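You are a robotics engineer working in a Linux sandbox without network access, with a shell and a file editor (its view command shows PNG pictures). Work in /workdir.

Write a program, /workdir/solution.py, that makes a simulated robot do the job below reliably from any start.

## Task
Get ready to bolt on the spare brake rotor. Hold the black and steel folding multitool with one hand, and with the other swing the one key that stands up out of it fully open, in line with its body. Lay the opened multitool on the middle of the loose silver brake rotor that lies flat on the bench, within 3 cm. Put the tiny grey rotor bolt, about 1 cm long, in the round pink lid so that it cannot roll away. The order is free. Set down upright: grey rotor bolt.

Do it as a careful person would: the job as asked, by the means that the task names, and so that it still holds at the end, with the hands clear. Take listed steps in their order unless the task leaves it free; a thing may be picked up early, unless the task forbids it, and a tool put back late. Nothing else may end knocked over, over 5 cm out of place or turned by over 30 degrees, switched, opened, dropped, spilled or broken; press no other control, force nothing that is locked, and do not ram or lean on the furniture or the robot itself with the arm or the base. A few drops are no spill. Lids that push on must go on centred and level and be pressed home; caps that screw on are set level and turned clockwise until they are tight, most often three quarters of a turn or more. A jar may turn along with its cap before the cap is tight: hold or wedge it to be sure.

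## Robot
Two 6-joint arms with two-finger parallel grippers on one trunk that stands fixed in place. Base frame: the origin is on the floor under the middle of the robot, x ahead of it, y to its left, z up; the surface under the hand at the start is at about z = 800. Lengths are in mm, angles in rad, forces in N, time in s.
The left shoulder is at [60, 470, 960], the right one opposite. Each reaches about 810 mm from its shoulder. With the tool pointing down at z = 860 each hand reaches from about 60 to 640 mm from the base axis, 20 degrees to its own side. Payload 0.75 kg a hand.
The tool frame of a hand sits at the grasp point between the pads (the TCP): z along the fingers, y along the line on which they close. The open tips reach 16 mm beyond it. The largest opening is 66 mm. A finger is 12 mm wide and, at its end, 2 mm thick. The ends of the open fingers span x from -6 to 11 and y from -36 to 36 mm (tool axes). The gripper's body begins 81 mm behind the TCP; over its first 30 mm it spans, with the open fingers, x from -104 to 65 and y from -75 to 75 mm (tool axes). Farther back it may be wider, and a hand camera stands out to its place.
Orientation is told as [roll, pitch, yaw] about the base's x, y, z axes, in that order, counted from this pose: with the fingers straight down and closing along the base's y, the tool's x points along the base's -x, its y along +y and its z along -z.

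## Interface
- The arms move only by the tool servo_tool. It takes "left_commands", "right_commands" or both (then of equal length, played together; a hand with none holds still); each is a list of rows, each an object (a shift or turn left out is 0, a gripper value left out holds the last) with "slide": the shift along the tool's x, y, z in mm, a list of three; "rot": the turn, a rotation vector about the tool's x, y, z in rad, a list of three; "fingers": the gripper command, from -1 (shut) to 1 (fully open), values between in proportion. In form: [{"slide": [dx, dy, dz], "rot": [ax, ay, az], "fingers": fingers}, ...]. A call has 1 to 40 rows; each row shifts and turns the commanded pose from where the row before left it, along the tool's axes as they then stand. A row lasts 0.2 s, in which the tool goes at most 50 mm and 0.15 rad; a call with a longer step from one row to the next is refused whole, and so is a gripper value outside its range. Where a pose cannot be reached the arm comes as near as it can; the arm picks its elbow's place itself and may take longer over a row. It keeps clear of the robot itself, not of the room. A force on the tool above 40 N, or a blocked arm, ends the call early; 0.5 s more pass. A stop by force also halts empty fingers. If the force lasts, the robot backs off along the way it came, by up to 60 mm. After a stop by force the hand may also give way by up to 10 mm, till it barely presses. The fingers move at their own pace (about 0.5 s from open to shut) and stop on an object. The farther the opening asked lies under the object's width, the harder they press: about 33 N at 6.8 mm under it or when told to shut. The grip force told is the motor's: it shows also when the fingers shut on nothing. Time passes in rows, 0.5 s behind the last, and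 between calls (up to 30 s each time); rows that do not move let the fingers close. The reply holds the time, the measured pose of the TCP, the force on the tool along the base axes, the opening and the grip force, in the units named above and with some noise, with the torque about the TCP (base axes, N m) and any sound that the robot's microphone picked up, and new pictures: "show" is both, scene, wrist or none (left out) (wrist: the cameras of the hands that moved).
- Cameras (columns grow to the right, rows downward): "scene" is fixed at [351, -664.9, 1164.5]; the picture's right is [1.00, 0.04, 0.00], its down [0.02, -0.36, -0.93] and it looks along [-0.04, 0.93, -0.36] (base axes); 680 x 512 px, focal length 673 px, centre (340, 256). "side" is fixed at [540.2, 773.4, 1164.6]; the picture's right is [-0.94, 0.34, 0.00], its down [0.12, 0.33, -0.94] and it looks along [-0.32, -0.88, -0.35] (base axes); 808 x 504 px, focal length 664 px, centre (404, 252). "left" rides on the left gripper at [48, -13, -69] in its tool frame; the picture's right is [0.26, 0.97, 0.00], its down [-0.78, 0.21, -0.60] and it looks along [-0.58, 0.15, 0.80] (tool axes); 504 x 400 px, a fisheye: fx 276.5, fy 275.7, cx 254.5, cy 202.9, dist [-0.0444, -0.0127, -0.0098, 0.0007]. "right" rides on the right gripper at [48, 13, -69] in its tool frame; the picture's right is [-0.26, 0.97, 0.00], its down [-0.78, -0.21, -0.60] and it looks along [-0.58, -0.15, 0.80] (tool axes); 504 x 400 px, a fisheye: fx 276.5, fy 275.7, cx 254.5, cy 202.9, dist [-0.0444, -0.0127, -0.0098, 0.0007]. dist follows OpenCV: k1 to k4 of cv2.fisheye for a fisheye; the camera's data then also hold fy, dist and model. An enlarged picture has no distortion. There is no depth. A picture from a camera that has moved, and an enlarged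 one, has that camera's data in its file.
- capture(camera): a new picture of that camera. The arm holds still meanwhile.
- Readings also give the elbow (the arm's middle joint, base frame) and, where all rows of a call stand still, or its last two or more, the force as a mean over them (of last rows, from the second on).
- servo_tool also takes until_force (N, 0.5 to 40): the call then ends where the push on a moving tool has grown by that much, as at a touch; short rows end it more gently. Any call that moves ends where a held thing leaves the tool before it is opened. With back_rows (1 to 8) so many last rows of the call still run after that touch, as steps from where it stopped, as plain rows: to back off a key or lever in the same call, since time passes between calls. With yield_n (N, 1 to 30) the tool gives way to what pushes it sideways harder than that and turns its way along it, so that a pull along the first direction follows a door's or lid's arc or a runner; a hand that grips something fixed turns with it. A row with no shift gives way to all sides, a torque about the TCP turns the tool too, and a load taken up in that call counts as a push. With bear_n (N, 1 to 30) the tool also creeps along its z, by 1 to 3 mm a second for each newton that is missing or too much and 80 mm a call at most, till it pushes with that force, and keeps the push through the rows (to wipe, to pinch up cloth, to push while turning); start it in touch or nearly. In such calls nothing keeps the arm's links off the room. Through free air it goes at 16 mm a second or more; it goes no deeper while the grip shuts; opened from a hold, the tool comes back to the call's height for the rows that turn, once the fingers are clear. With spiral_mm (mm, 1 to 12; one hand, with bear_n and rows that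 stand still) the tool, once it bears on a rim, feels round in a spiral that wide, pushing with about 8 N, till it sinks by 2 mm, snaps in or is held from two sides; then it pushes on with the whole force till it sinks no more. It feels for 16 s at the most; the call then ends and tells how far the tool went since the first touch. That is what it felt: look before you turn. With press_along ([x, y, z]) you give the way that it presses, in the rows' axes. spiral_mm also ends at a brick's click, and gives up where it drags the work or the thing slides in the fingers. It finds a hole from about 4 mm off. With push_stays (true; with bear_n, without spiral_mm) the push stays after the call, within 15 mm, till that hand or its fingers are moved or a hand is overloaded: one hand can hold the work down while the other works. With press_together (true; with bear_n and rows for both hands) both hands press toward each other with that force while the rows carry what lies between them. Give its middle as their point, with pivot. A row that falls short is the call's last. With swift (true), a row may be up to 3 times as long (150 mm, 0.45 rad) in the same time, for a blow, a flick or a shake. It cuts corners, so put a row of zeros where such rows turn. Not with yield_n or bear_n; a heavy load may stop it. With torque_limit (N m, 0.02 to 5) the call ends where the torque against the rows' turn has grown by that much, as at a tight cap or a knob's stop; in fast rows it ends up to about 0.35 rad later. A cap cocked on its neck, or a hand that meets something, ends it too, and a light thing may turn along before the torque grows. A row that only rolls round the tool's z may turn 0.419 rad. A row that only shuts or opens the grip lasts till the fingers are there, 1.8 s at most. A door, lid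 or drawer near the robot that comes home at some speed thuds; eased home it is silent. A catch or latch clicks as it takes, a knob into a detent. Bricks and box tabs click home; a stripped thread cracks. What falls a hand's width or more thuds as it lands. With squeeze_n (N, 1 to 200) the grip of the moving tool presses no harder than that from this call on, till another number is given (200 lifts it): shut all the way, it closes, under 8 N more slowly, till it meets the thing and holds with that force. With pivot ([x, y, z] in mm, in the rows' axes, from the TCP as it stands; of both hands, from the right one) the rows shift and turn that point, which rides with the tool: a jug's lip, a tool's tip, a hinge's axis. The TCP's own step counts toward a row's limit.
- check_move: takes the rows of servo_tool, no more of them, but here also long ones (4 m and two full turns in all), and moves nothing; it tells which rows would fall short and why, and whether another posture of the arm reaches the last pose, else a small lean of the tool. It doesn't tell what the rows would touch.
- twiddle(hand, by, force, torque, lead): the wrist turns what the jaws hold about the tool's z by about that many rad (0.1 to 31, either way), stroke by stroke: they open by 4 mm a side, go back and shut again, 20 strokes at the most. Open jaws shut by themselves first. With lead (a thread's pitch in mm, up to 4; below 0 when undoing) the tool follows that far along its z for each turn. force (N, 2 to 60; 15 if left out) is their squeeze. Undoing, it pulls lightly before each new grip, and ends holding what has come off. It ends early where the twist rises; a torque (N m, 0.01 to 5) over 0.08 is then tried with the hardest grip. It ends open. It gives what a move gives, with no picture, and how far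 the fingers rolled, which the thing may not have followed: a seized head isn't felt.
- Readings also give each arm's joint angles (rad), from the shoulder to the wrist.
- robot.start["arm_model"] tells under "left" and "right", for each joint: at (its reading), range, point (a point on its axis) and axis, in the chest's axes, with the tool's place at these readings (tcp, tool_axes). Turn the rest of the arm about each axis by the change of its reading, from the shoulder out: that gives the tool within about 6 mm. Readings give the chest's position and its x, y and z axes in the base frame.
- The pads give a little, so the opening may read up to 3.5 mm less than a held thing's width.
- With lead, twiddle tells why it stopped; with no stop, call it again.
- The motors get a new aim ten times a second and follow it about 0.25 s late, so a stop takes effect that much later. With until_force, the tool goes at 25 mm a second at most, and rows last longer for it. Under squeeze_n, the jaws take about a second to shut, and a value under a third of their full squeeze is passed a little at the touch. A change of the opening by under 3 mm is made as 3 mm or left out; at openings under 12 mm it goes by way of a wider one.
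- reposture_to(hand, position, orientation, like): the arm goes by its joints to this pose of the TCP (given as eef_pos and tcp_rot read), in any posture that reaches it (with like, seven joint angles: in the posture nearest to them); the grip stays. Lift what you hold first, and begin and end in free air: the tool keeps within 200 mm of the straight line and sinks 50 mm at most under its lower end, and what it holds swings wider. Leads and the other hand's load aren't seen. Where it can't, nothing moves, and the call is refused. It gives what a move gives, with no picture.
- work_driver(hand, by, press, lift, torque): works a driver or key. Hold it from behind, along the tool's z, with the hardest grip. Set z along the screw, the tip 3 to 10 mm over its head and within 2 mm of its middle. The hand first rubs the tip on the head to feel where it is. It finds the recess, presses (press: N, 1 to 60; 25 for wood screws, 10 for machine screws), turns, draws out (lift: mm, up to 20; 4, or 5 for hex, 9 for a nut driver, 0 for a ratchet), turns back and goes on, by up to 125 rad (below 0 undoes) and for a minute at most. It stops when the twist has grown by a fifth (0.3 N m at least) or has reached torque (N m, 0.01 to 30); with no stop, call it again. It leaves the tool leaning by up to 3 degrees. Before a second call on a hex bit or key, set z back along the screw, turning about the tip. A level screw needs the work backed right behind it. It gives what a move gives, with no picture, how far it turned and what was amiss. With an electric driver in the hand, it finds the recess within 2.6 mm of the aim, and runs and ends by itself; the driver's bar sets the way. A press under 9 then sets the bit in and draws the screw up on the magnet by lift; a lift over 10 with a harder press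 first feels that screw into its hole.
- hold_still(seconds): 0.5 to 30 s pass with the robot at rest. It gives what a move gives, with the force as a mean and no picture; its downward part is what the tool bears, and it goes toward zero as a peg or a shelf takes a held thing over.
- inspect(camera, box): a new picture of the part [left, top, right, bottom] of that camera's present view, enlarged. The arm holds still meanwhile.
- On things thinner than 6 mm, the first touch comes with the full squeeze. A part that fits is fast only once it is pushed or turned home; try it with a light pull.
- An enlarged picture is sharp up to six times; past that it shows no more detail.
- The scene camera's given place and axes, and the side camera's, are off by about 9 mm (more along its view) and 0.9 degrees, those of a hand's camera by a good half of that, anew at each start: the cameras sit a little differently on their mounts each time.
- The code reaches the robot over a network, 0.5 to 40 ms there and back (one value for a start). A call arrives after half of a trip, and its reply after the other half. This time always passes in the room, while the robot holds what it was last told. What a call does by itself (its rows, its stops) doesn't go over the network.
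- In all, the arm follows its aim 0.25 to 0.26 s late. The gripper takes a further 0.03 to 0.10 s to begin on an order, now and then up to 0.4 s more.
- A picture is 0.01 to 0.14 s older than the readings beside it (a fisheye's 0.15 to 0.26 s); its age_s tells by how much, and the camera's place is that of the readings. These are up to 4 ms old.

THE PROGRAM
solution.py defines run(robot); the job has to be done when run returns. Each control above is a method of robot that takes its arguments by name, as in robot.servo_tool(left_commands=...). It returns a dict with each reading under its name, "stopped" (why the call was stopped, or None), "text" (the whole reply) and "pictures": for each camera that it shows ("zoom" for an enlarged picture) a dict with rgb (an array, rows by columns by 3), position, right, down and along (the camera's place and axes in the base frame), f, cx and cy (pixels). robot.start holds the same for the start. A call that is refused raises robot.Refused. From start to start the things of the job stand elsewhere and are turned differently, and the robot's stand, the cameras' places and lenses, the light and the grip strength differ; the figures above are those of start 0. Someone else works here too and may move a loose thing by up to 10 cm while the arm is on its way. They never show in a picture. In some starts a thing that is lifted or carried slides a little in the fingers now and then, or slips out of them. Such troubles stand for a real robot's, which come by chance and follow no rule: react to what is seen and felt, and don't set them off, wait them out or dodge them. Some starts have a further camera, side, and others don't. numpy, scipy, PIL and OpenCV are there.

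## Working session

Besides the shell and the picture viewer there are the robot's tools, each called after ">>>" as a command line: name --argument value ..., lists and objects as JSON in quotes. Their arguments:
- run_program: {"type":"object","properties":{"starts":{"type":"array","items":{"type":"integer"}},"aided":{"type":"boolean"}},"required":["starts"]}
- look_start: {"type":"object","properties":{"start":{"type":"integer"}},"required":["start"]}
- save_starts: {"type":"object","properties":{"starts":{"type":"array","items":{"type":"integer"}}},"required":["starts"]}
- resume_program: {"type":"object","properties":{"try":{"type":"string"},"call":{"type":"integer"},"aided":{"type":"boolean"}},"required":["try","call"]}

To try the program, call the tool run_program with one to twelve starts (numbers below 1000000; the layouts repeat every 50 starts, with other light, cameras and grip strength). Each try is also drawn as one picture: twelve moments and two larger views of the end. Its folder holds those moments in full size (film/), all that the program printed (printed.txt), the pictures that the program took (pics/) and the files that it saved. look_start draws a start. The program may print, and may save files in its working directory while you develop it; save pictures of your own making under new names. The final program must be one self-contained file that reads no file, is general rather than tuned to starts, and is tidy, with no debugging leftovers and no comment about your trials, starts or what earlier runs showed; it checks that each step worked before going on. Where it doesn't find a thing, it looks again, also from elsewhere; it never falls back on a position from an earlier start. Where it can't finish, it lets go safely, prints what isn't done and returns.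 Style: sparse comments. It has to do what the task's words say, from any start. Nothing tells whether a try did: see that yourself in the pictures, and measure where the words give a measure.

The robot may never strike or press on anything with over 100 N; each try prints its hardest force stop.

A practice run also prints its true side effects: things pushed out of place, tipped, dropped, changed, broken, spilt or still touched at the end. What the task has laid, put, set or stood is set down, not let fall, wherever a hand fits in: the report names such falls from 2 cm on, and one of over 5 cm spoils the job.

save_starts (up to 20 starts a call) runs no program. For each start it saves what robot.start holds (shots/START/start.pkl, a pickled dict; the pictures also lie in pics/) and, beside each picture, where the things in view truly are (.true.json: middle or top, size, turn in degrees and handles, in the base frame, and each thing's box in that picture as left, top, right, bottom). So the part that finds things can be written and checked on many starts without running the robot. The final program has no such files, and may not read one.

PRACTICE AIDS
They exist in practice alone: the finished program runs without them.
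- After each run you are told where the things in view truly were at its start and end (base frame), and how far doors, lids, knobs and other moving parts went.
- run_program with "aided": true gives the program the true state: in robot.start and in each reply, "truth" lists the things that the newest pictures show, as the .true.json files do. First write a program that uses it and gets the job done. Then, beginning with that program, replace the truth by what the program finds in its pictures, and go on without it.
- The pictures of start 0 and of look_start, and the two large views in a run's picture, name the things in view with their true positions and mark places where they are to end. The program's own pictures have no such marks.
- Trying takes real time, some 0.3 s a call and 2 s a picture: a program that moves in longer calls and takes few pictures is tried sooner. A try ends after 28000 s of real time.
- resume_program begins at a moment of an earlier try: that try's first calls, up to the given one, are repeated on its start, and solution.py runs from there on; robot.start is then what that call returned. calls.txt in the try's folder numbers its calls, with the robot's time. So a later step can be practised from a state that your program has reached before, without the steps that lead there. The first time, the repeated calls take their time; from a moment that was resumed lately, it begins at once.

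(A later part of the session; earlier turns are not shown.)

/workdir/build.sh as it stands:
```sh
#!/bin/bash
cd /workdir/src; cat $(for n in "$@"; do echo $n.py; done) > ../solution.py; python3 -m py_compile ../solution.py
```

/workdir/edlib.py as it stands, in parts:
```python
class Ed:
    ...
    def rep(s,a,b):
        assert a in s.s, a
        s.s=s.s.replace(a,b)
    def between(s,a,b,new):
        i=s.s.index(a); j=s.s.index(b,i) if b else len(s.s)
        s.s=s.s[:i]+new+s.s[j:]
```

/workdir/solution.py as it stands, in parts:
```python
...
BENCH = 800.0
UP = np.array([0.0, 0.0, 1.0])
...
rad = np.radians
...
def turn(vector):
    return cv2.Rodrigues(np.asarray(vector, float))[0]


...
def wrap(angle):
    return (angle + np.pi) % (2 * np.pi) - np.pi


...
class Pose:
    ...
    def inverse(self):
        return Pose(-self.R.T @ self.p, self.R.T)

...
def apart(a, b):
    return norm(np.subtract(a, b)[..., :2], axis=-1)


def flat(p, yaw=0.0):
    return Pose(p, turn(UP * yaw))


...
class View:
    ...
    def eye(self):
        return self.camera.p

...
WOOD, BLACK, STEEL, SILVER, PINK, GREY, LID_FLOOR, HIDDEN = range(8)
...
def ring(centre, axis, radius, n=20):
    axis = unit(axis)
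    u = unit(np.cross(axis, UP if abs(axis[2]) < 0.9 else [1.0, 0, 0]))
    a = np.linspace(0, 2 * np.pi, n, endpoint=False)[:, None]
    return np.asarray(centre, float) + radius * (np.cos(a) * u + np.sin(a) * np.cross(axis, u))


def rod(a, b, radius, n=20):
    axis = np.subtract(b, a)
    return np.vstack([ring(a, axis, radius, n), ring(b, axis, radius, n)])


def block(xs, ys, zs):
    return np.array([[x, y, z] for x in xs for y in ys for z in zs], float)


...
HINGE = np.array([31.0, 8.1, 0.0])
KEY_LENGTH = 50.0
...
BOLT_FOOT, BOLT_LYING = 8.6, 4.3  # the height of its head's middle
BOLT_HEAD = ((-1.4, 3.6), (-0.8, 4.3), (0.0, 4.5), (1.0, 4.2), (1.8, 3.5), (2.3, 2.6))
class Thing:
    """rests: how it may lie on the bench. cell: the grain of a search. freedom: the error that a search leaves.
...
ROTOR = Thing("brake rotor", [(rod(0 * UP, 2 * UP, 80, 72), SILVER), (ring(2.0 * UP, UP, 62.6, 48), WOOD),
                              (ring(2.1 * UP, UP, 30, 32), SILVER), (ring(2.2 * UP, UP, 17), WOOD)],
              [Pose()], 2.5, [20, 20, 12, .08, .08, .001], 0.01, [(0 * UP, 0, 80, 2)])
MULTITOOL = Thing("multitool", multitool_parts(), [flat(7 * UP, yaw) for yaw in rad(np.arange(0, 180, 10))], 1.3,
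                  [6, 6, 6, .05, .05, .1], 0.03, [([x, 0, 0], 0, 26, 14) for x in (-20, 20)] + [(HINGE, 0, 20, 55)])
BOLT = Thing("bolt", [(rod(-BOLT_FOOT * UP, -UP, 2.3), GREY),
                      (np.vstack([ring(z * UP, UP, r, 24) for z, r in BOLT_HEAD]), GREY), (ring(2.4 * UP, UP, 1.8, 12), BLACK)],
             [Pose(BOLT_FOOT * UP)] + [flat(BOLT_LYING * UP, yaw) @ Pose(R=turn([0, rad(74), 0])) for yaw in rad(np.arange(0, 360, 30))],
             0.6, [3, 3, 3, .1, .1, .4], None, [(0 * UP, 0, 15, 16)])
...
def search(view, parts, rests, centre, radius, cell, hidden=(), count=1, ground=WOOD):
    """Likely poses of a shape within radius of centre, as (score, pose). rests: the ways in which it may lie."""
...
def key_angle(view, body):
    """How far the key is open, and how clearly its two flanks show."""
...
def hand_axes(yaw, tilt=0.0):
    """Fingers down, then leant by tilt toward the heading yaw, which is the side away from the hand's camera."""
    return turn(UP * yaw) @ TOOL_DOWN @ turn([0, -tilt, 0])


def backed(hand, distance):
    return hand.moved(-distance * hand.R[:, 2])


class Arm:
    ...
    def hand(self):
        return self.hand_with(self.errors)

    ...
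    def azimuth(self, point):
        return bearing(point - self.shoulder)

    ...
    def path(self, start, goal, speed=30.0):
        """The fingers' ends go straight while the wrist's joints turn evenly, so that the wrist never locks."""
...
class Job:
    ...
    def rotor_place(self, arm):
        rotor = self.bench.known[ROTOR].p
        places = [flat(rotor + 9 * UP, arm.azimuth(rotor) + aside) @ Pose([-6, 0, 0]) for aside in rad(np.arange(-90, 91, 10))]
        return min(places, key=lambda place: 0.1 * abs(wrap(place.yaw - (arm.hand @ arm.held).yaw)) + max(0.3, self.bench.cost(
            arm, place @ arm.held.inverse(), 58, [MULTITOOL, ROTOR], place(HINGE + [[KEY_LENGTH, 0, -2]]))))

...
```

```bash
cd /workdir && sed -n 300,600p src/d_job.py; cat edlib.py; cat ev.sh
```

```text
            pose = arm.hand @ arm.held
            height = pose(arm.load.corners)[:, 2].min() - self.bench.floor(arm.load, pose.p)[1]
            if height > 2:
                arm.touch_down(arm.hand.moved(-height * UP))

    # ------------------------------------------------------------ the bolt

    def lid_spot(self, arm):
        """A place on the lid's floor, from its middle a little toward the arm."""
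        lid = self.bench.known[LID].p
        return lid - np.clip(apart(lid, arm.shoulder) - 540, 22, 45) * heading(arm.azimuth(lid)) + 2 * UP

    def bolt_rest(self, arm, held):
        """The best hand pose that stands the bolt in the lid, as (cost, pose)."""
        point, axis = self.lid_spot(arm) + BOLT_FOOT * UP, held.R[:, 2]
        tilt = np.clip(np.arctan2(-axis[0], -axis[2]), rad(-37), rad(45))
        roll = turn([np.clip(np.arcsin(axis[1]), -0.25, 0.25), 0, 0])
        rests = []
        for aside in rad(np.arange(-150, 151, 15)):
            axes = hand_axes(arm.azimuth(point) + aside, tilt) @ roll.T
            hand = Pose(point - axes @ held.p, axes)
            lean = (hand @ held).tilt / rad(10)
            if lean > 1.2:
                return lean, hand
            cost = max(self.bench.cost(arm, hand.moved(rise * UP), 26, [BOLT]) for rise in (0, 20))
            rests.append((max(cost, lean) + 0.15 * lean + 0.05 * abs(aside), hand))
        return cheapest(rests)

    def bolt_grips(self, arm, bolt, skews=(0,)):
        """Ways to take the bolt, as (cost, yaw, tilt), the easiest first."""
        if bolt.tilt < rad(40):
            yaws, tilts = arm.azimuth(bolt.p) + rad(np.arange(-90, 91, 15)), rad([25, 30, 35, 40, 45, 15, 5])
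        else:
            yaws = [bearing(bolt.R[:, 2]) + end + rad(skew) for end in (0, np.pi) for skew in skews]
            tilts = rad([45, 38, 31, 20, 10, 0, -10, -20, -30, -36, 51])
        grips = []
        for yaw in yaws:
            for tilt in tilts:
                hand = bolt_grip(bolt, yaw, tilt)
                glancing = (tilt - rad(45)) / rad(6)
                cost = max(glancing, *(self.bench.cost(arm, arm.short_of(hand, d), 26, [BOLT]) for d in (0, 20, 50)))
                grips.append((cost + 0.1 * abs(wrap(yaw - arm.azimuth(bolt.p))), yaw, tilt))
        return sorted(grips, key=lambda grip: grip[0])

    def standing_grip(self, arm, bolt, grips):
        """Of these grips, the best for standing the bolt up in the lid, with the cost of both steps."""
        return cheapest((max(cost, self.bolt_rest(arm, bolt_grip(bolt, yaw, tilt).inverse() @ bolt)[0]), yaw, tilt)
                        for cost, yaw, tilt in grips[:20])

    def stand_cost(self, arm, bolt):
        return self.standing_grip(arm, bolt, self.bolt_grips(arm, bolt))[0]

    def plan_bolt(self, arm, bolt):
        """The grip's yaw and tilt: one from which the bolt can be stood up, or else a steep one that can turn it.
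        A lying bolt is taken askew only where the arm cannot take it square."""
        def steep(grips):
            return min(grips, key=lambda grip: max(grip[0], 0.7) + 0.4 * abs(grip[2] - 0.1))

        for skews in ((0,), (15, -15), (30, -30), (50, -50), (70, -70, 90)):
            grips = self.bolt_grips(arm, bolt, skews)
            for cost, yaw, tilt in (self.standing_grip(arm, bolt, grips), steep(grips)):
                if cost <= 1:
                    return yaw, tilt
        cost, yaw, tilt = steep(self.bolt_grips(arm, bolt, range(-75, 91, 15)))
        if cost > 1.6:
            raise Trouble("there is no way to take the bolt")
        return yaw, tilt

    def bolt_step(self, act):
        arm, bench = self.use(self.right), self.bench
        lid = bench.find(arm, LID)
        bolt = bench.find(arm, BOLT)
        done = bolt.tilt < rad(25) and apart(bolt.p, lid.p) < 62
        if done or not act:
            return done
        if self.stand_cost(self.left, bolt) < min(self.stand_cost(arm, bolt) - 0.3, 0.9):
            arm = self.use(self.left)
            bench.find(arm, LID)
            bolt = bench.find(arm, BOLT)
        yaw, tilt = self.plan_bolt(arm, bolt)
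        arm.travel(arm.short_of(bolt_grip(bolt, yaw, tilt), 90), 26)
        bolt = bench.follow_up(arm, BOLT, 20)
        yaw, tilt = self.plan_bolt(arm, bolt)
        bolt = self.close_in(arm, BOLT, lambda pose: bolt_grip(pose, yaw, tilt), 26, (50, 20))
        arm.feel_floor(bolt_grip(bolt, yaw, tilt, 0), bench.floor(BOLT, bolt.p)[1])
        bolt = bench.spot(arm, BOLT, bolt.p, 8, bolt) or bolt  # the hand's shadow may hide it by now
        arm.go(bolt_grip(bolt, yaw, tilt), 8, within=FINE)
        self.take(arm, BOLT, bolt, 5, 14)
        for _ in range(2):
            self.carry(arm, self.bolt_goal(arm, tilt))
            bench.follow_up(arm, LID, 110)
        self.put_down(arm, self.bolt_goal(arm, tilt))

    def bolt_goal(self, arm, tilt):
        """Upright in the lid; failing that, lying there so that the next grip can stand it."""
        cost, hand = self.bolt_rest(arm, arm.held)
        if cost < 1.2:
            return hand
        point = self.lid_spot(arm) + BOLT_LYING * UP
        hands = [Pose(point, hand_axes(yaw, tilt)) @ Pose(-arm.held.p) for yaw in rad(np.arange(0, 360, 15))]
        then = np.minimum([self.stand_cost(arm, hand @ arm.held) for hand in hands], 1.5)
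        now = [max(self.bench.cost(arm, hand, 26, [BOLT]), 0.8) for hand in hands]
        return hands[np.argmin(10 * np.array(now) + 2 * then + np.roll(then, 1) + np.roll(then, -1))]

    # ------------------------------------------------------------ the multitool

    def work_cost(self, body):
        """How well both hands can work on a multitool that lies there."""
        outline = body(np.vstack([block(np.linspace(-38, 38, 7), (-21, 21), (-7,)), block((50, 62, 74, 86), (2, 14), (-7,))]))
        cost = self.bench.cost(self.left, body_grip(body), 56, [MULTITOOL], outline)
        for push, angle in ((key_cross, 70), (key_cross, 125), (key_fork, 125), (key_fork, 180)) if cost < 1.5 else ():
            cost = max(cost, self.bench.cost(self.right, push(body, rad(angle)), FORK, [MULTITOOL]))
        return cost

    def work_places(self):
        """The best places for the two-handed work, as (cost, pose)."""
        places = [flat([x, y, BENCH + 7], -np.pi / 2) for x in np.arange(300, 561, 10) for y in np.arange(-100, 141, 15)]
        return sorted(((self.work_cost(place), place) for place in places), key=lambda rated: rated[0])[:50]

    def plan_shift(self, body, places):
        """The arm, grip and place that bring the body to one of these places, turned as near to it as they can."""
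        grips = [(arm, along, end, aside, tilt) for arm in (self.left, self.right) for end, along in ((0, -12), (np.pi, 4))
                 for aside in rad([0, 10, -10, 20, -20, 28, -28]) for tilt in rad([40, 47, 25, 5])]
        costs = [self.bench.cost(arm, body_grip(body, along, end + aside, tilt), 58, [MULTITOOL]) + abs(aside)
                 for arm, along, end, aside, tilt in grips]
        if min(costs) > 1.7:
            raise Trouble("the multitool is out of reach")
        plans = []
        for k in np.argsort(costs)[:10]:
            arm, along, end, aside, tilt = grips[k]
            for work, goal in places:
                twist = wrap(body.yaw - goal.yaw)
                for short in np.linspace(0, twist, 4, endpoint=False) if abs(twist) > 0.5 else [0]:
                    place = flat(goal.p, goal.yaw + short)
                    there = self.bench.cost(arm, body_grip(place, along, end, tilt), 50, [MULTITOOL])
                    rating = sum(max(cost, 0.25) ** 2 for cost in (costs[k], there, work)) + 0.4 * abs(short)
                    plans.append((rating + apart(place.p, body.p) / 2000, arm, (along, end + aside, tilt), place))
        return cheapest(plans)[1:]

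    def take_body(self, arm, *grip):
        body = self.close_in(arm, MULTITOOL, lambda pose: body_grip(pose, *grip), 58, (110, 45, 15))
        arm.go(body_grip(body, *grip), 8, within=FINE)
        self.take(arm, MULTITOOL, body, 34, 50)

    def shift(self, body, places):
        """Moves the multitool to where both hands reach it."""
        arm, grip, place = self.plan_shift(body, places)
        self.take_body(self.use(arm), *grip)
        self.carry(arm, place @ arm.held.inverse())
        self.put_down(arm, self.level_goal(arm, place))

    def level_goal(self, arm, place):
        """The hand's pose that lays the body at place, leaning no more than the housing allows."""
        hand = place @ arm.held.inverse()
        if hand(HOUSING)[:, 2].min() < BENCH + 12:
            hand = flat(place.p, place.yaw - (arm.hand @ arm.held).yaw) @ Pose(R=arm.hand.R) @ Pose(-arm.held.p)
        return hand.moved(max(0, place.p[2] - 7 - (hand @ arm.held)(MULTITOOL.corners)[:, 2].min()) * UP)

    def open_enough(self):
        """The least angle that counts as fully open; a little less for a key that many strokes got no farther."""
        return rad(max(178.4 - 0.5 * self.strokes, 174))

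    def see_key(self, arm):
        """The key's angle, seen from its side, and from elsewhere too if it does not show well."""
        body, readings = self.bench.known[MULTITOOL], []
        views = [backed(Pose(body(HINGE), hand_axes(yaw, tilt)), 110) for tilt in (0.55, 0.75, 0.35)
                 for yaw in arm.azimuth(body.p) + rad([0, 15, -15, 30, -30, 45, -45])]
        views.sort(key=lambda hand: 2 * max(arm.strain(hand), 0.5)
                   - abs(unit((hand @ arm.mount).p - body(HINGE)) @ body.R[:, 1]))
        for _ in range(3):
            arm.travel(views[0])
            readings.append(self.bench.key(arm))
            angle, clarity = strongest(readings)
            views = [hand for hand in views if norm(hand.p - views[0].p) > 35 and arm.strain(hand) < 1]
            if clarity > (0.65 if angle < rad(100) else 0.8) or not views:
                break
        if clarity < 0.55:
            raise Trouble("the key is not to be seen")
        return angle

    def stroke(self, body, push, angle, end, step):
        """Drives the key along its arc, as hard as its hinge asks, and follows the body where its holder yields."""
        arm, holder = self.right, self.left
        force = np.array([5.0, 0, 0])
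        for _ in range(20):
            last, angle, before = angle, min(angle + step, end), holder.hand.p
            frame = body.R @ np.transpose([key_way(angle + np.pi / 2), key_way(angle), [0, 1, 0]])
            arm.follow([push(body, a) for a in np.linspace(last, angle, 4)[1:]], push=frame @ force)
            body = body.moved(holder.hand.p - before)
            behind = (push(body, angle).p - arm.hand.p) @ frame
            force = np.clip(force + 0.5 * behind, [0, -6, -6], [30, 6, 6])
            if last == end or (angle == end and behind[0] < 2) or norm(behind[1:]) > 14:
                break
            if behind[0] > 8 and angle < end:
                angle -= step / 2
        arm.relax()
        self.bench.known[MULTITOOL] = body
        self.strokes += 1

    def swing_key(self):
        arm, holder, bench = self.right, self.left, self.bench
        for _ in range(7):
            arm.travel(key_cross(bench.known[MULTITOOL], rad(90)) @ Pose([25, 0, -70]), CROSS)
            angle, clarity = bench.key(arm)
            if clarity < 0.4:
                raise Trouble("the key is not to be seen")
            if angle > self.open_enough():
                break
            holder.follow([holder.hand] * 3, push=-14 * UP)
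            if angle < rad(112):
                body = bench.follow_up(arm, MULTITOOL, 12)
                arm.go(backed(key_cross(body, angle, 6), 30), 12, within=4)
                arm.go(key_cross(body, angle, 6), 10, within=4)
                self.stroke(body, key_cross, angle, rad(130), rad(12))
            else:
                body = self.close_in(arm, MULTITOOL, lambda pose: key_fork(pose, angle, 4), FORK, (50, 12))
                arm.go(key_fork(body, angle, 2), 8, within=(1.3, 2, 2))
                self.stroke(body, key_fork, angle, rad(186), rad(9))
            arm.go(backed(arm.hand, 25), 10, within=12)
            holder.relax()
        else:
            raise Trouble("the key does not open")
        arm.park()
        self.check_hold(holder)

    def rotor_place(self, arm):
        rotor = self.bench.known[ROTOR].p
        places = [flat(rotor + 9 * UP, arm.azimuth(rotor) + aside) @ Pose([-6, 0, 0]) for aside in rad(np.arange(-90, 91, 10))]
        return min(places, key=lambda place: 0.1 * abs(wrap(place.yaw - (arm.hand @ arm.held).yaw)) + max(0.3, self.bench.cost(
            arm, place @ arm.held.inverse(), 58, [MULTITOOL, ROTOR], place(HINGE + [[KEY_LENGTH, 0, -2]]))))

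    def multitool_step(self, act):
        bench, left = self.bench, self.left
        near_left = MULTITOOL in bench.known and bench.known[MULTITOOL].p[1] > -20
        arm = self.use(left if near_left else self.right)
        bench.find(arm, MULTITOOL)
        opened = self.see_key(arm) > self.open_enough() - rad(1)
        body = bench.known[MULTITOOL]
        if opened and ROTOR in bench.known and apart(body.p, bench.known[ROTOR].p) < 60:
            rotor = bench.spot(arm, ROTOR, bench.known[ROTOR].p, 35)
            if rotor and apart(body.p, rotor.p) < 20:
                return True
        if not act:
            return False
        places = self.work_places()
        cost = bench.cost(left, body_grip(body), 58, [MULTITOOL, ROTOR]) if opened else self.work_cost(body)
        if cost > np.clip(places[0][0] + 0.4, 0.8, 1.1):
            return self.shift(body, places)
        self.use(self.right)
        bench.find(self.use(left), ROTOR)
        self.take_body(left)
        if not opened:
            self.swing_key()
        for _ in range(2):
            self.carry(left, self.rotor_place(left) @ left.held.inverse())
            bench.spot(left, ROTOR, bench.known[ROTOR].p, 110)
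        self.put_down(left, self.level_goal(left, self.rotor_place(left)))

    # ------------------------------------------------------------ all together

    def persist(self, step):
        """Repeats the step till it sees its goal met, and tells whether it had to act."""
        trouble = Trouble("it did not come out as it should")
        for count in range(ROUNDS + 1):
            try:
                if step(act=count < ROUNDS):
                    return count > 0
            except self.faults as error:
                trouble = error
                self.bench.troubles += 1
                self.recover()
        raise trouble

    def run(self):
        """Work on one goal may undo the other, so that one is looked at again."""
        steps = {"the bolt upright in the lid": self.bolt_step, "the opened multitool on the rotor": self.multitool_step}
        undone = {}
        for count, goal in enumerate(list(steps) * 3):
            try:
                if goal not in undone and not self.persist(steps[goal]) and count:
                    break
            except self.faults as trouble:
                undone[goal] = trouble
        self.recover()
        for goal, trouble in undone.items():
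            print(f"Not done: {goal}, because {trouble}.")


def run(robot):
    Job(robot).run()
class Ed:
    def __init__(s,n): s.p=f'/workdir/src/{n}.py'; s.s=open(s.p).read()
    def __enter__(s): return s
    def __exit__(s,t,*a):
        if t is None: open(s.p,'w').write(s.s)
    def rep(s,a,b):
        assert a in s.s, a
        s.s=s.s.replace(a,b)
    def between(s,a,b,new):
        i=s.s.index(a); j=s.s.index(b,i) if b else len(s.s)
        s.s=s.s[:i]+new+s.s[j:]
#!/bin/bash
# ev.sh RUN START: events only
./lg.sh $1 $2 | grep -v -e search -e '^ #' -e ' fit' -e '^FIND' -e '^KEY' -e '^PLAN' | sed 's/ err \[.*//; s/(//g; s/)//g; s/\. / /g; s/\.\]/]/g; s/ tilt 0//; s/SPOT //' | cut -c1-170
```

```bash
cd /workdir && cp -r src src_bak39 && cat > /tmp/ed.py <<'EOF'
import sys; sys.path.insert(0,'/workdir')
from edlib import Ed
with Ed('a_geom') as e:
    e.rep('''"""Stands the rotor bolt in the pink lid, opens the multitool's key with both hands and lays the multitool on the rotor.
''','''"""Stands the rotor bolt in the pink lid, opens the multitool's key with both hands and lays it on the rotor.
''') if False else None
with Ed('b_view') as e:
    e.rep('''BOLT = Thing("bolt", [(rod(-BOLT_FOOT * UP, -UP, 2.3), GREY),
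                      (np.vstack([ring(z * UP, UP, r, 24) for z, r in BOLT_HEAD]), GREY), (ring(2.4 * UP, UP, 1.8, 12), BLACK)],
             [Pose(BOLT_FOOT * UP)] + [flat(BOLT_LYING * UP, yaw) @ Pose(R=turn([0, rad(74), 0])) for yaw in rad(np.arange(0, 360, 30))],
''','''BOLT = Thing("bolt", [(rod(-BOLT_FOOT * UP, -UP, 2.3), GREY),
                      (np.vstack([ring(z * UP, UP, r, 24) for z, r in BOLT_HEAD]), GREY),
                      (ring(2.4 * UP, UP, 1.8, 12), BLACK)],
             [Pose(BOLT_FOOT * UP)] + [flat(BOLT_LYING * UP, yaw) @ Pose(R=turn([0, rad(74), 0]))
                                       for yaw in rad(np.arange(0, 360, 30))],
''')
    e.rep('''    finger = np.vstack([block((-4.85 - 0.364 * d, 4.85 + 0.171 * d), (0.102 * d, 1.7 + 0.514 * d), (-d,)) for d in (start, end)])
''','''    finger = np.vstack([block((-4.85 - 0.364 * d, 4.85 + 0.171 * d), (0.102 * d, 1.7 + 0.514 * d), (-d,))
                        for d in (start, end)])
''')
    e.rep('''        return (view.eye + (points - view.eye) * (level - view.eye[2]) / (points[:, 2:] - view.eye[2]) - centre)[:, :2] / cell
''','''        rays = points - view.eye
        return (view.eye + rays * (level - view.eye[2]) / rays[:, 2:] - centre)[:, :2] / cell
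''')
with Ed('c_arm') as e:
    e.rep('''HOUSING = np.vstack([block((55,), (-25, 25), (-78,)), block((64,), (-25, 25), (-100,)), block((-25, 25), (-75, 75), (-85,)),
                     block((-65,), (-25, 25), (-102,)), block((-105,), (-25, 25), (-118,)), block((-117,), (-25, 25), (-138,))])
''','''HOUSING = np.vstack([block((x,), (-25, 25), (z,)) for x, z in ((55, -78), (64, -100), (-65, -102), (-105, -118), (-117, -138))]
                    + [block((-25, 25), (-75, 75), (-85,))])
'''.replace('''HOUSING = np.vstack([block((x,), (-25, 25), (z,)) for x, z in ((55, -78), (64, -100), (-65, -102), (-105, -118), (-117, -138))]
                    + [block((-25, 25), (-75, 75), (-85,))])
''','''HOUSING = np.vstack([block((-25, 25), (-75, 75), (-85,))] + [
    block((x,), (-25, 25), (z,)) for x, z in ((55, -78), (64, -100), (-65, -102), (-105, -118), (-117, -138))])
'''))
    e.rep('''        poses = [backed(Pose(hand.p, turn(share * upright) @ hand.R), distance) for share in np.linspace(0, min(distance / 80, 1), 6)]
''','''        poses = [backed(Pose(hand.p, turn(share * upright) @ hand.R), distance)
                 for share in np.linspace(0, min(distance / 80, 1), 6)]
''')
    e.rep('''        poses = [backed(Pose(point, hand_axes(self.azimuth(point) + share * aside, lean)), distance)
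                 for lean in sorted(np.arange(0.05, 0.95, 0.05), key=lambda lean: abs(lean - tilt)) for share in (1, 0.6, 0)]
''','''        leans = sorted(np.arange(0.05, 0.95, 0.05), key=lambda lean: abs(lean - tilt))
        poses = [backed(Pose(point, hand_axes(self.azimuth(point) + share * aside, lean)), distance)
                 for lean in leans for share in (1, 0.6, 0)]
''')
with Ed('d_job') as e:
    e.rep('''            if thing in (BOLT, MULTITOOL) and under in self.known and apart(point, self.known[under].p) < under.radius - 4:
                return stuff, BENCH + 2
''','''            if thing in (BOLT, MULTITOOL) and under in self.known:
                if apart(point, self.known[under].p) < under.radius - 4:
                    return stuff, BENCH + 2
''')
    e.rep('''        found = [(score, rest, lift) for lift in lifts
                 for score, rest in search(wide, thing.parts, thing.rests, centre + lift * UP, radius, cell, hidden, 4, ground)]
''','''        found = [(score, rest, lift) for lift in lifts for score, rest in
                 search(wide, thing.parts, thing.rests, centre + lift * UP, radius, cell, hidden, 4, ground)]
''')
    e.rep('''        return max(ends, key=lambda found: found[1] + 0.2 * key_angle(view, found[0])[1] + trust * np.cos(found[0].yaw - last.yaw))
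''','''        return ends[np.argmax([share + 0.2 * key_angle(view, pose)[1] + trust * np.cos(pose.yaw - last.yaw)
                               for pose, share in ends])]
''')
    e.rep('''        outline = body(np.vstack([block(np.linspace(-38, 38, 7), (-21, 21), (-7,)), block((50, 62, 74, 86), (2, 14), (-7,))]))
''','''        outline = body(np.vstack([block(np.linspace(-38, 38, 7), (-21, 21), (-7,)),
                                  block((50, 62, 74, 86), (2, 14), (-7,))]))
''')
    e.rep('''        places = [flat([x, y, BENCH + 7], -np.pi / 2) for x in np.arange(300, 561, 10) for y in np.arange(-100, 141, 15)]
''','''        places = [flat([x, y, BENCH + 7], -np.pi / 2) for x in range(300, 561, 10) for y in range(-100, 141, 15)]
''')
    e.rep('''        grips = [(arm, along, end, aside, tilt) for arm in (self.left, self.right) for end, along in ((0, -12), (np.pi, 4))
                 for aside in rad([0, 10, -10, 20, -20, 28, -28]) for tilt in rad([40, 47, 25, 5])]
''','''        grips = [(arm, along, end, aside, tilt)
                 for arm in (self.left, self.right) for end, along in ((0, -12), (np.pi, 4))
                 for aside in rad([0, 10, -10, 20, -20, 28, -28]) for tilt in rad([40, 47, 25, 5])]
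''')
    e.between('''    def rotor_place(self, arm):''','''    def multitool_step''','''    def rotor_place(self, arm):
        def cost(place):
            key_end = place(HINGE + [[KEY_LENGTH, 0, -2]])
            there = self.bench.cost(arm, place @ arm.held.inverse(), 58, [MULTITOOL, ROTOR], key_end)
            return max(0.3, there) + 0.1 * abs(wrap(place.yaw - (arm.hand @ arm.held).yaw))

        rotor = self.bench.known[ROTOR].p
        yaws = arm.azimuth(rotor) + rad(np.arange(-90, 91, 10))
        return min((flat(rotor + 9 * UP, yaw) @ Pose([-6, 0, 0]) for yaw in yaws), key=cost)

''')
    e.rep('''        steps = {"the bolt upright in the lid": self.bolt_step, "the opened multitool on the rotor": self.multitool_step}
''','''        steps = {"the bolt upright in the lid": self.bolt_step,
                 "the opened multitool on the rotor": self.multitool_step}
''')
EOF
python3 /tmp/ed.py && awk 'length>120 {print FILENAME": "FNR": "length}' src/[a-d]_*.py; cat src/z_spy.py; ./build.sh a_geom b_view c_arm d_job; wc solution.py; python3 -m pyflakes solution.py
```

```text
# ---- development only
import pickle, time, traceback
np.set_printoptions(precision=1, suppress=True, linewidth=220)
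TRUTH = {}; SEEN = {}
SPY = {'n': 0, 'last': None, 'views': [], 'fits': [], 'calls': [], 'moves': []}
NAMES = {'bolt': 'spare bolt', 'multitool': 'folding multitool', 'pink lid': 'pink tub lid', 'brake rotor': 'slotted brake rotor'}
def log(*a):
    print(*a, file=open('log.txt', 'a'))
class Spy:
    def __init__(s, robot):
        s.r = robot; s.start = robot.start; s.Refused = robot.Refused; s.note(robot.start)
        if 'left' not in (robot.start.get('pictures') or {}):
            rs = {c: robot.capture(camera=c) for c in ('scene', 'left', 'right')}
            pics = {c: r['pictures'][c] for c, r in rs.items()}
            for r in rs.values(): s.note(r)
            SPY['resumed'] = True
            s.start = {**robot.start, 'pictures': pics}
    def note(s, r):
        for t in r.get('truth') or []:
            o = SEEN.get(t['name'])
            if t['name'] in ('spare bolt', 'pink tub lid', 'slotted brake rotor') and (o is None or norm(np.subtract(o['centre'], t['centre'])) > 2.5):
                if o and not (t['name'] == 'spare bolt' and t['centre'][2] > 812): log('MOVED', t['name'], o['centre'], t['centre'], t['tilt'])
                SEEN[t['name']] = t
            TRUTH[t['name']] = t
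        if 'left_eef_pos' in r: SPY['last'] = r
    def __getattr__(s, k):
        f = getattr(s.r, k)
        def g(**kw):
            t0 = time.time(); r = f(**kw); SPY['n'] += 1; SPY['calls'].append((k, t0, time.time() - t0, r.get('time_s'), len(kw.get('left_commands') or kw.get('right_commands') or [])))
            s.note(r)
            extra = [l for l in r['text'].split('\n') if l and not l.startswith(('left_', 'right_', 'chest', 'time_s', 'left joints', 'right joints', 'truth', 'stops so far'))]
            if k not in ('inspect', 'capture') and extra: log('      TEXT', str(extra)[:600])
            return r
        return g
def hook(owner, name):
    old = getattr(owner, name) if owner else globals()[name]
    def deco(f):
        def new(*a, **k): return f(old, *a, **k)
        if owner: setattr(owner, name, new)
        else: globals()[name] = new
    return deco
def tr(name):
    t = TRUTH.get(NAMES.get(name, name))
    if not t: return ''
    return f"true {t['centre']} yaw {t['yaw']} tilt {t['tilt']}" + (f" key {TRUTH['star key']['now']}" if name == 'multitool' and 'star key' in TRUTH else '')
@hook(Arm, 'send')
def _(old, self, aims, opening=None):
    q0 = self.q; j0 = SPY['last'][self.name + '_joint angles']
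    try: old(self, aims, opening)
    finally:
        SPY['moves'].append(dict(n=SPY['n'], arm=self.name, q0=q0, j0=j0, aims=np.array([self.joints(a) for a in aims]), q=self.q, j=SPY['last'][self.name + '_joint angles'], F=SPY['last'][self.name + '_contact_force'], M=SPY['last'][self.name + '_moment'], lags=self.lags.copy(), load=bool(self.load), kind=SPY.pop('kind', None)))
        r = SPY['last']; g = getattr(self, 'goal', None)
        log(f"    #{SPY['n']} {self.name[0]} t{r['time_s']:.0f} n{len(aims)} at", self.hand.p, 'err', (self.hand.p - g.p) @ g.R if g else '', 'F', np.round(r[self.name + '_contact_force']).astype(int), 'w', self.width)
@hook(Arm, 'follow')
def _(old, self, hands, *a, **k):
    self.goal = hands[-1]; SPY['kind'] = 'push' if k.get('push') is not None else 'trim' if k.get('trim') else 'go'
    return old(self, hands, *a, **k)
@hook(Arm, 'look')
def _(old, self, *a):
    v = old(self, *a)
    v.id = len(SPY['views']); V_LAST[0] = v
    SPY['views'].append(dict(n=SPY['n'], arm=self.name, jpg=cv2.imencode('.jpg', v.rgb, [1, 97])[1], cam=(v.camera.p, v.camera.R), f=v.f, centre=v.centre, dist=v.dist, hand=(self.hand.p, self.hand.R), tcp=(self.tcp.p, self.tcp.R), q=SPY['last'][self.name + '_joint angles'], w=self.width, truth={k: TRUTH.get(k) for k in [*NAMES.values(), 'star key']}, fits=[], keys=[], searches=[]))
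    return v
def nm(parts): return ([t.name for t in (LID, ROTOR, MULTITOOL, BOLT) if t.parts is parts] + ['fingers'])[0]
@hook(None, 'fit')
def _(old, view, parts, pose, freedom, slack, hidden=(), ground=WOOD):
    p, s = old(view, parts, pose, freedom, slack, hidden, ground)
    if hasattr(view, 'id'):
        SPY['views'][view.id]['fits'].append((nm(parts), (pose.p, pose.R), (p.p, p.R), s, ground))
        SPY['fits'].append(round(float(s), 2))
    return p, s
@hook(Bench, 'settle')
def _(old, self, view, thing, rest, *a):
    SPY['fits'] = []
    p, s = old(self, view, thing, rest, *a)
    SPY['views'][view.id]['fits'].append((thing.name, (rest.p, rest.R), (p.p, p.R), s, a[-1]))
    log(f"   fit v{view.id} {thing.name} {s:.2f} by", p.p - rest.p, 'to', p.p, f'yaw {np.degrees(p.yaw):.0f} tilt {np.degrees(p.tilt):.1f}', SPY['fits'][:-1] and SPY['fits'])
    return p, s
@hook(None, 'search')
def _(old, view, parts, rests, centre, radius, *a, **k):
    t = time.process_time(); f = old(view, parts, rests, centre, radius, *a, **k)
    if hasattr(view, 'id'):
        SPY['views'][view.id]['searches'].append((nm(parts), centre, radius))
        log(f'   search v{view.id} {nm(parts)} r{radius} {time.process_time() - t:.1f}s', [round(float(s), 2) for s, _ in f])
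    return f
@hook(None, 'key_angle')
def _(old, view, body, *a):
    r = old(view, body, *a); SPY['views'][view.id]['keys'].append(((body.p, body.R), r))
    if len(SPY['views'][view.id]['fits']) == 0: log(f'   key v{view.id} {np.degrees(r[0]):.0f} clarity {r[1]:.2f} body yaw {np.degrees(body.yaw):.0f}', tr('multitool'))
    return r
@hook(Bench, 'spot')
def _(old, self, arm, thing, *a):
    p = old(self, arm, thing, *a)
    log('  SPOT', arm.name, thing.name, (p.p, round(np.degrees(p.yaw)), round(np.degrees(p.tilt))) if p else None, tr(thing.name), 'err', np.degrees(arm.errors[1:6]), arm.errors[9:], 'lag', np.round(arm.lags[:, :3].T.ravel() * 1000).astype(int))
    return p
def traced(owner, name):
    @hook(owner, name)
    def _(old, self, *a, **k):
        log(name.upper(), f"#{SPY['n']} t{SPY['last']['time_s']:.0f}", *[getattr(x, '__name__', None) or getattr(x, 'name', x.p if isinstance(x, Pose) else round(x, 2) if isinstance(x, float) else '') for x in a])
        try: r = old(self, *a, **k)
        except Trouble as e:
            if name.endswith('_step'): log('TROUBLE', e)
            raise
        if name.startswith('plan') or name.endswith('_step'): log(' ->', name, [x.name if hasattr(x, 'name') else (x.p, round(np.degrees(x.yaw))) if isinstance(x, Pose) else np.round(x, 2).tolist() for x in r] if isinstance(r, (tuple, list)) else r)
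        return r
for n in 'bolt_step multitool_step plan_bolt plan_shift take carry put_down recover shift stroke swing_key'.split(): traced(Job, n)
for n in 'find key'.split(): traced(Bench, n)
for n in 'feel_floor'.split(): traced(Arm, n)
@hook(Arm, 'find_own_tips')
def _(old, self, *a):
    SPY['fits'] = []; old(self, *a); log('  TIPS', self.name, SPY['fits'], self.mount.p)
@hook(Job, 'check_hold')
def _(old, self, arm):
    SPY['fits'] = []; old(self, arm); p = arm.hand @ arm.held
    f = max(SPY['views'][-1]['fits'], key=lambda f: f[3]); SPY['views'][-1]['fits'].append(f); c = Pose(*f[1]).inverse() @ Pose(*f[2])
    log('  HELD', f"v{len(SPY['views']) - 1}", SPY['fits'], 'change', c.p, np.degrees(turn_of(c.R)), arm.held.p, 'at', p.p, round(np.degrees(p.yaw)), round(np.degrees(p.tilt), 1), tr(arm.load.name))
@hook(Arm, 'follow')
def _(old, self, hands, *a, **k):
    old(self, hands, *a, **k)
    if k.get('push') is not None and self.name == 'right' and self.other.load and norm(k['push']) > 0:
        log(f"  STEP behind", (hands[-1].p - self.hand.p), 'push', k['push'], tr('multitool'), 'Fl', np.round(SPY['last']['left_contact_force']).astype(int))
V_LAST = [None]
@hook(Bench, 'survey')
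def _(old, self, view):
    old(self, view)
    if SPY.get('resumed') and 'spare bolt' in TRUTH: self.known[BOLT] = Pose(TRUTH['spare bolt']['centre'])
@hook(None, 'run')
def _(old, robot):
    try: old(Spy(robot))
    except SystemExit: print('gave up')
    except Exception: log(traceback.format_exc()); raise
    finally: pickle.dump(SPY['views'], open('views.pkl', 'wb')); pickle.dump((SPY['calls'], SPY['moves']), open('moves.pkl', 'wb'))
@hook(Job, 'recover')
def _(old, self):
    SPY['rec'] = SPY.get('rec', 0) + 1
    if SPY['rec'] > 7: log('GIVING UP'); raise SystemExit
    old(self)
 1263  7758 62606 solution.py
python3.13: No module named pyflakes
```

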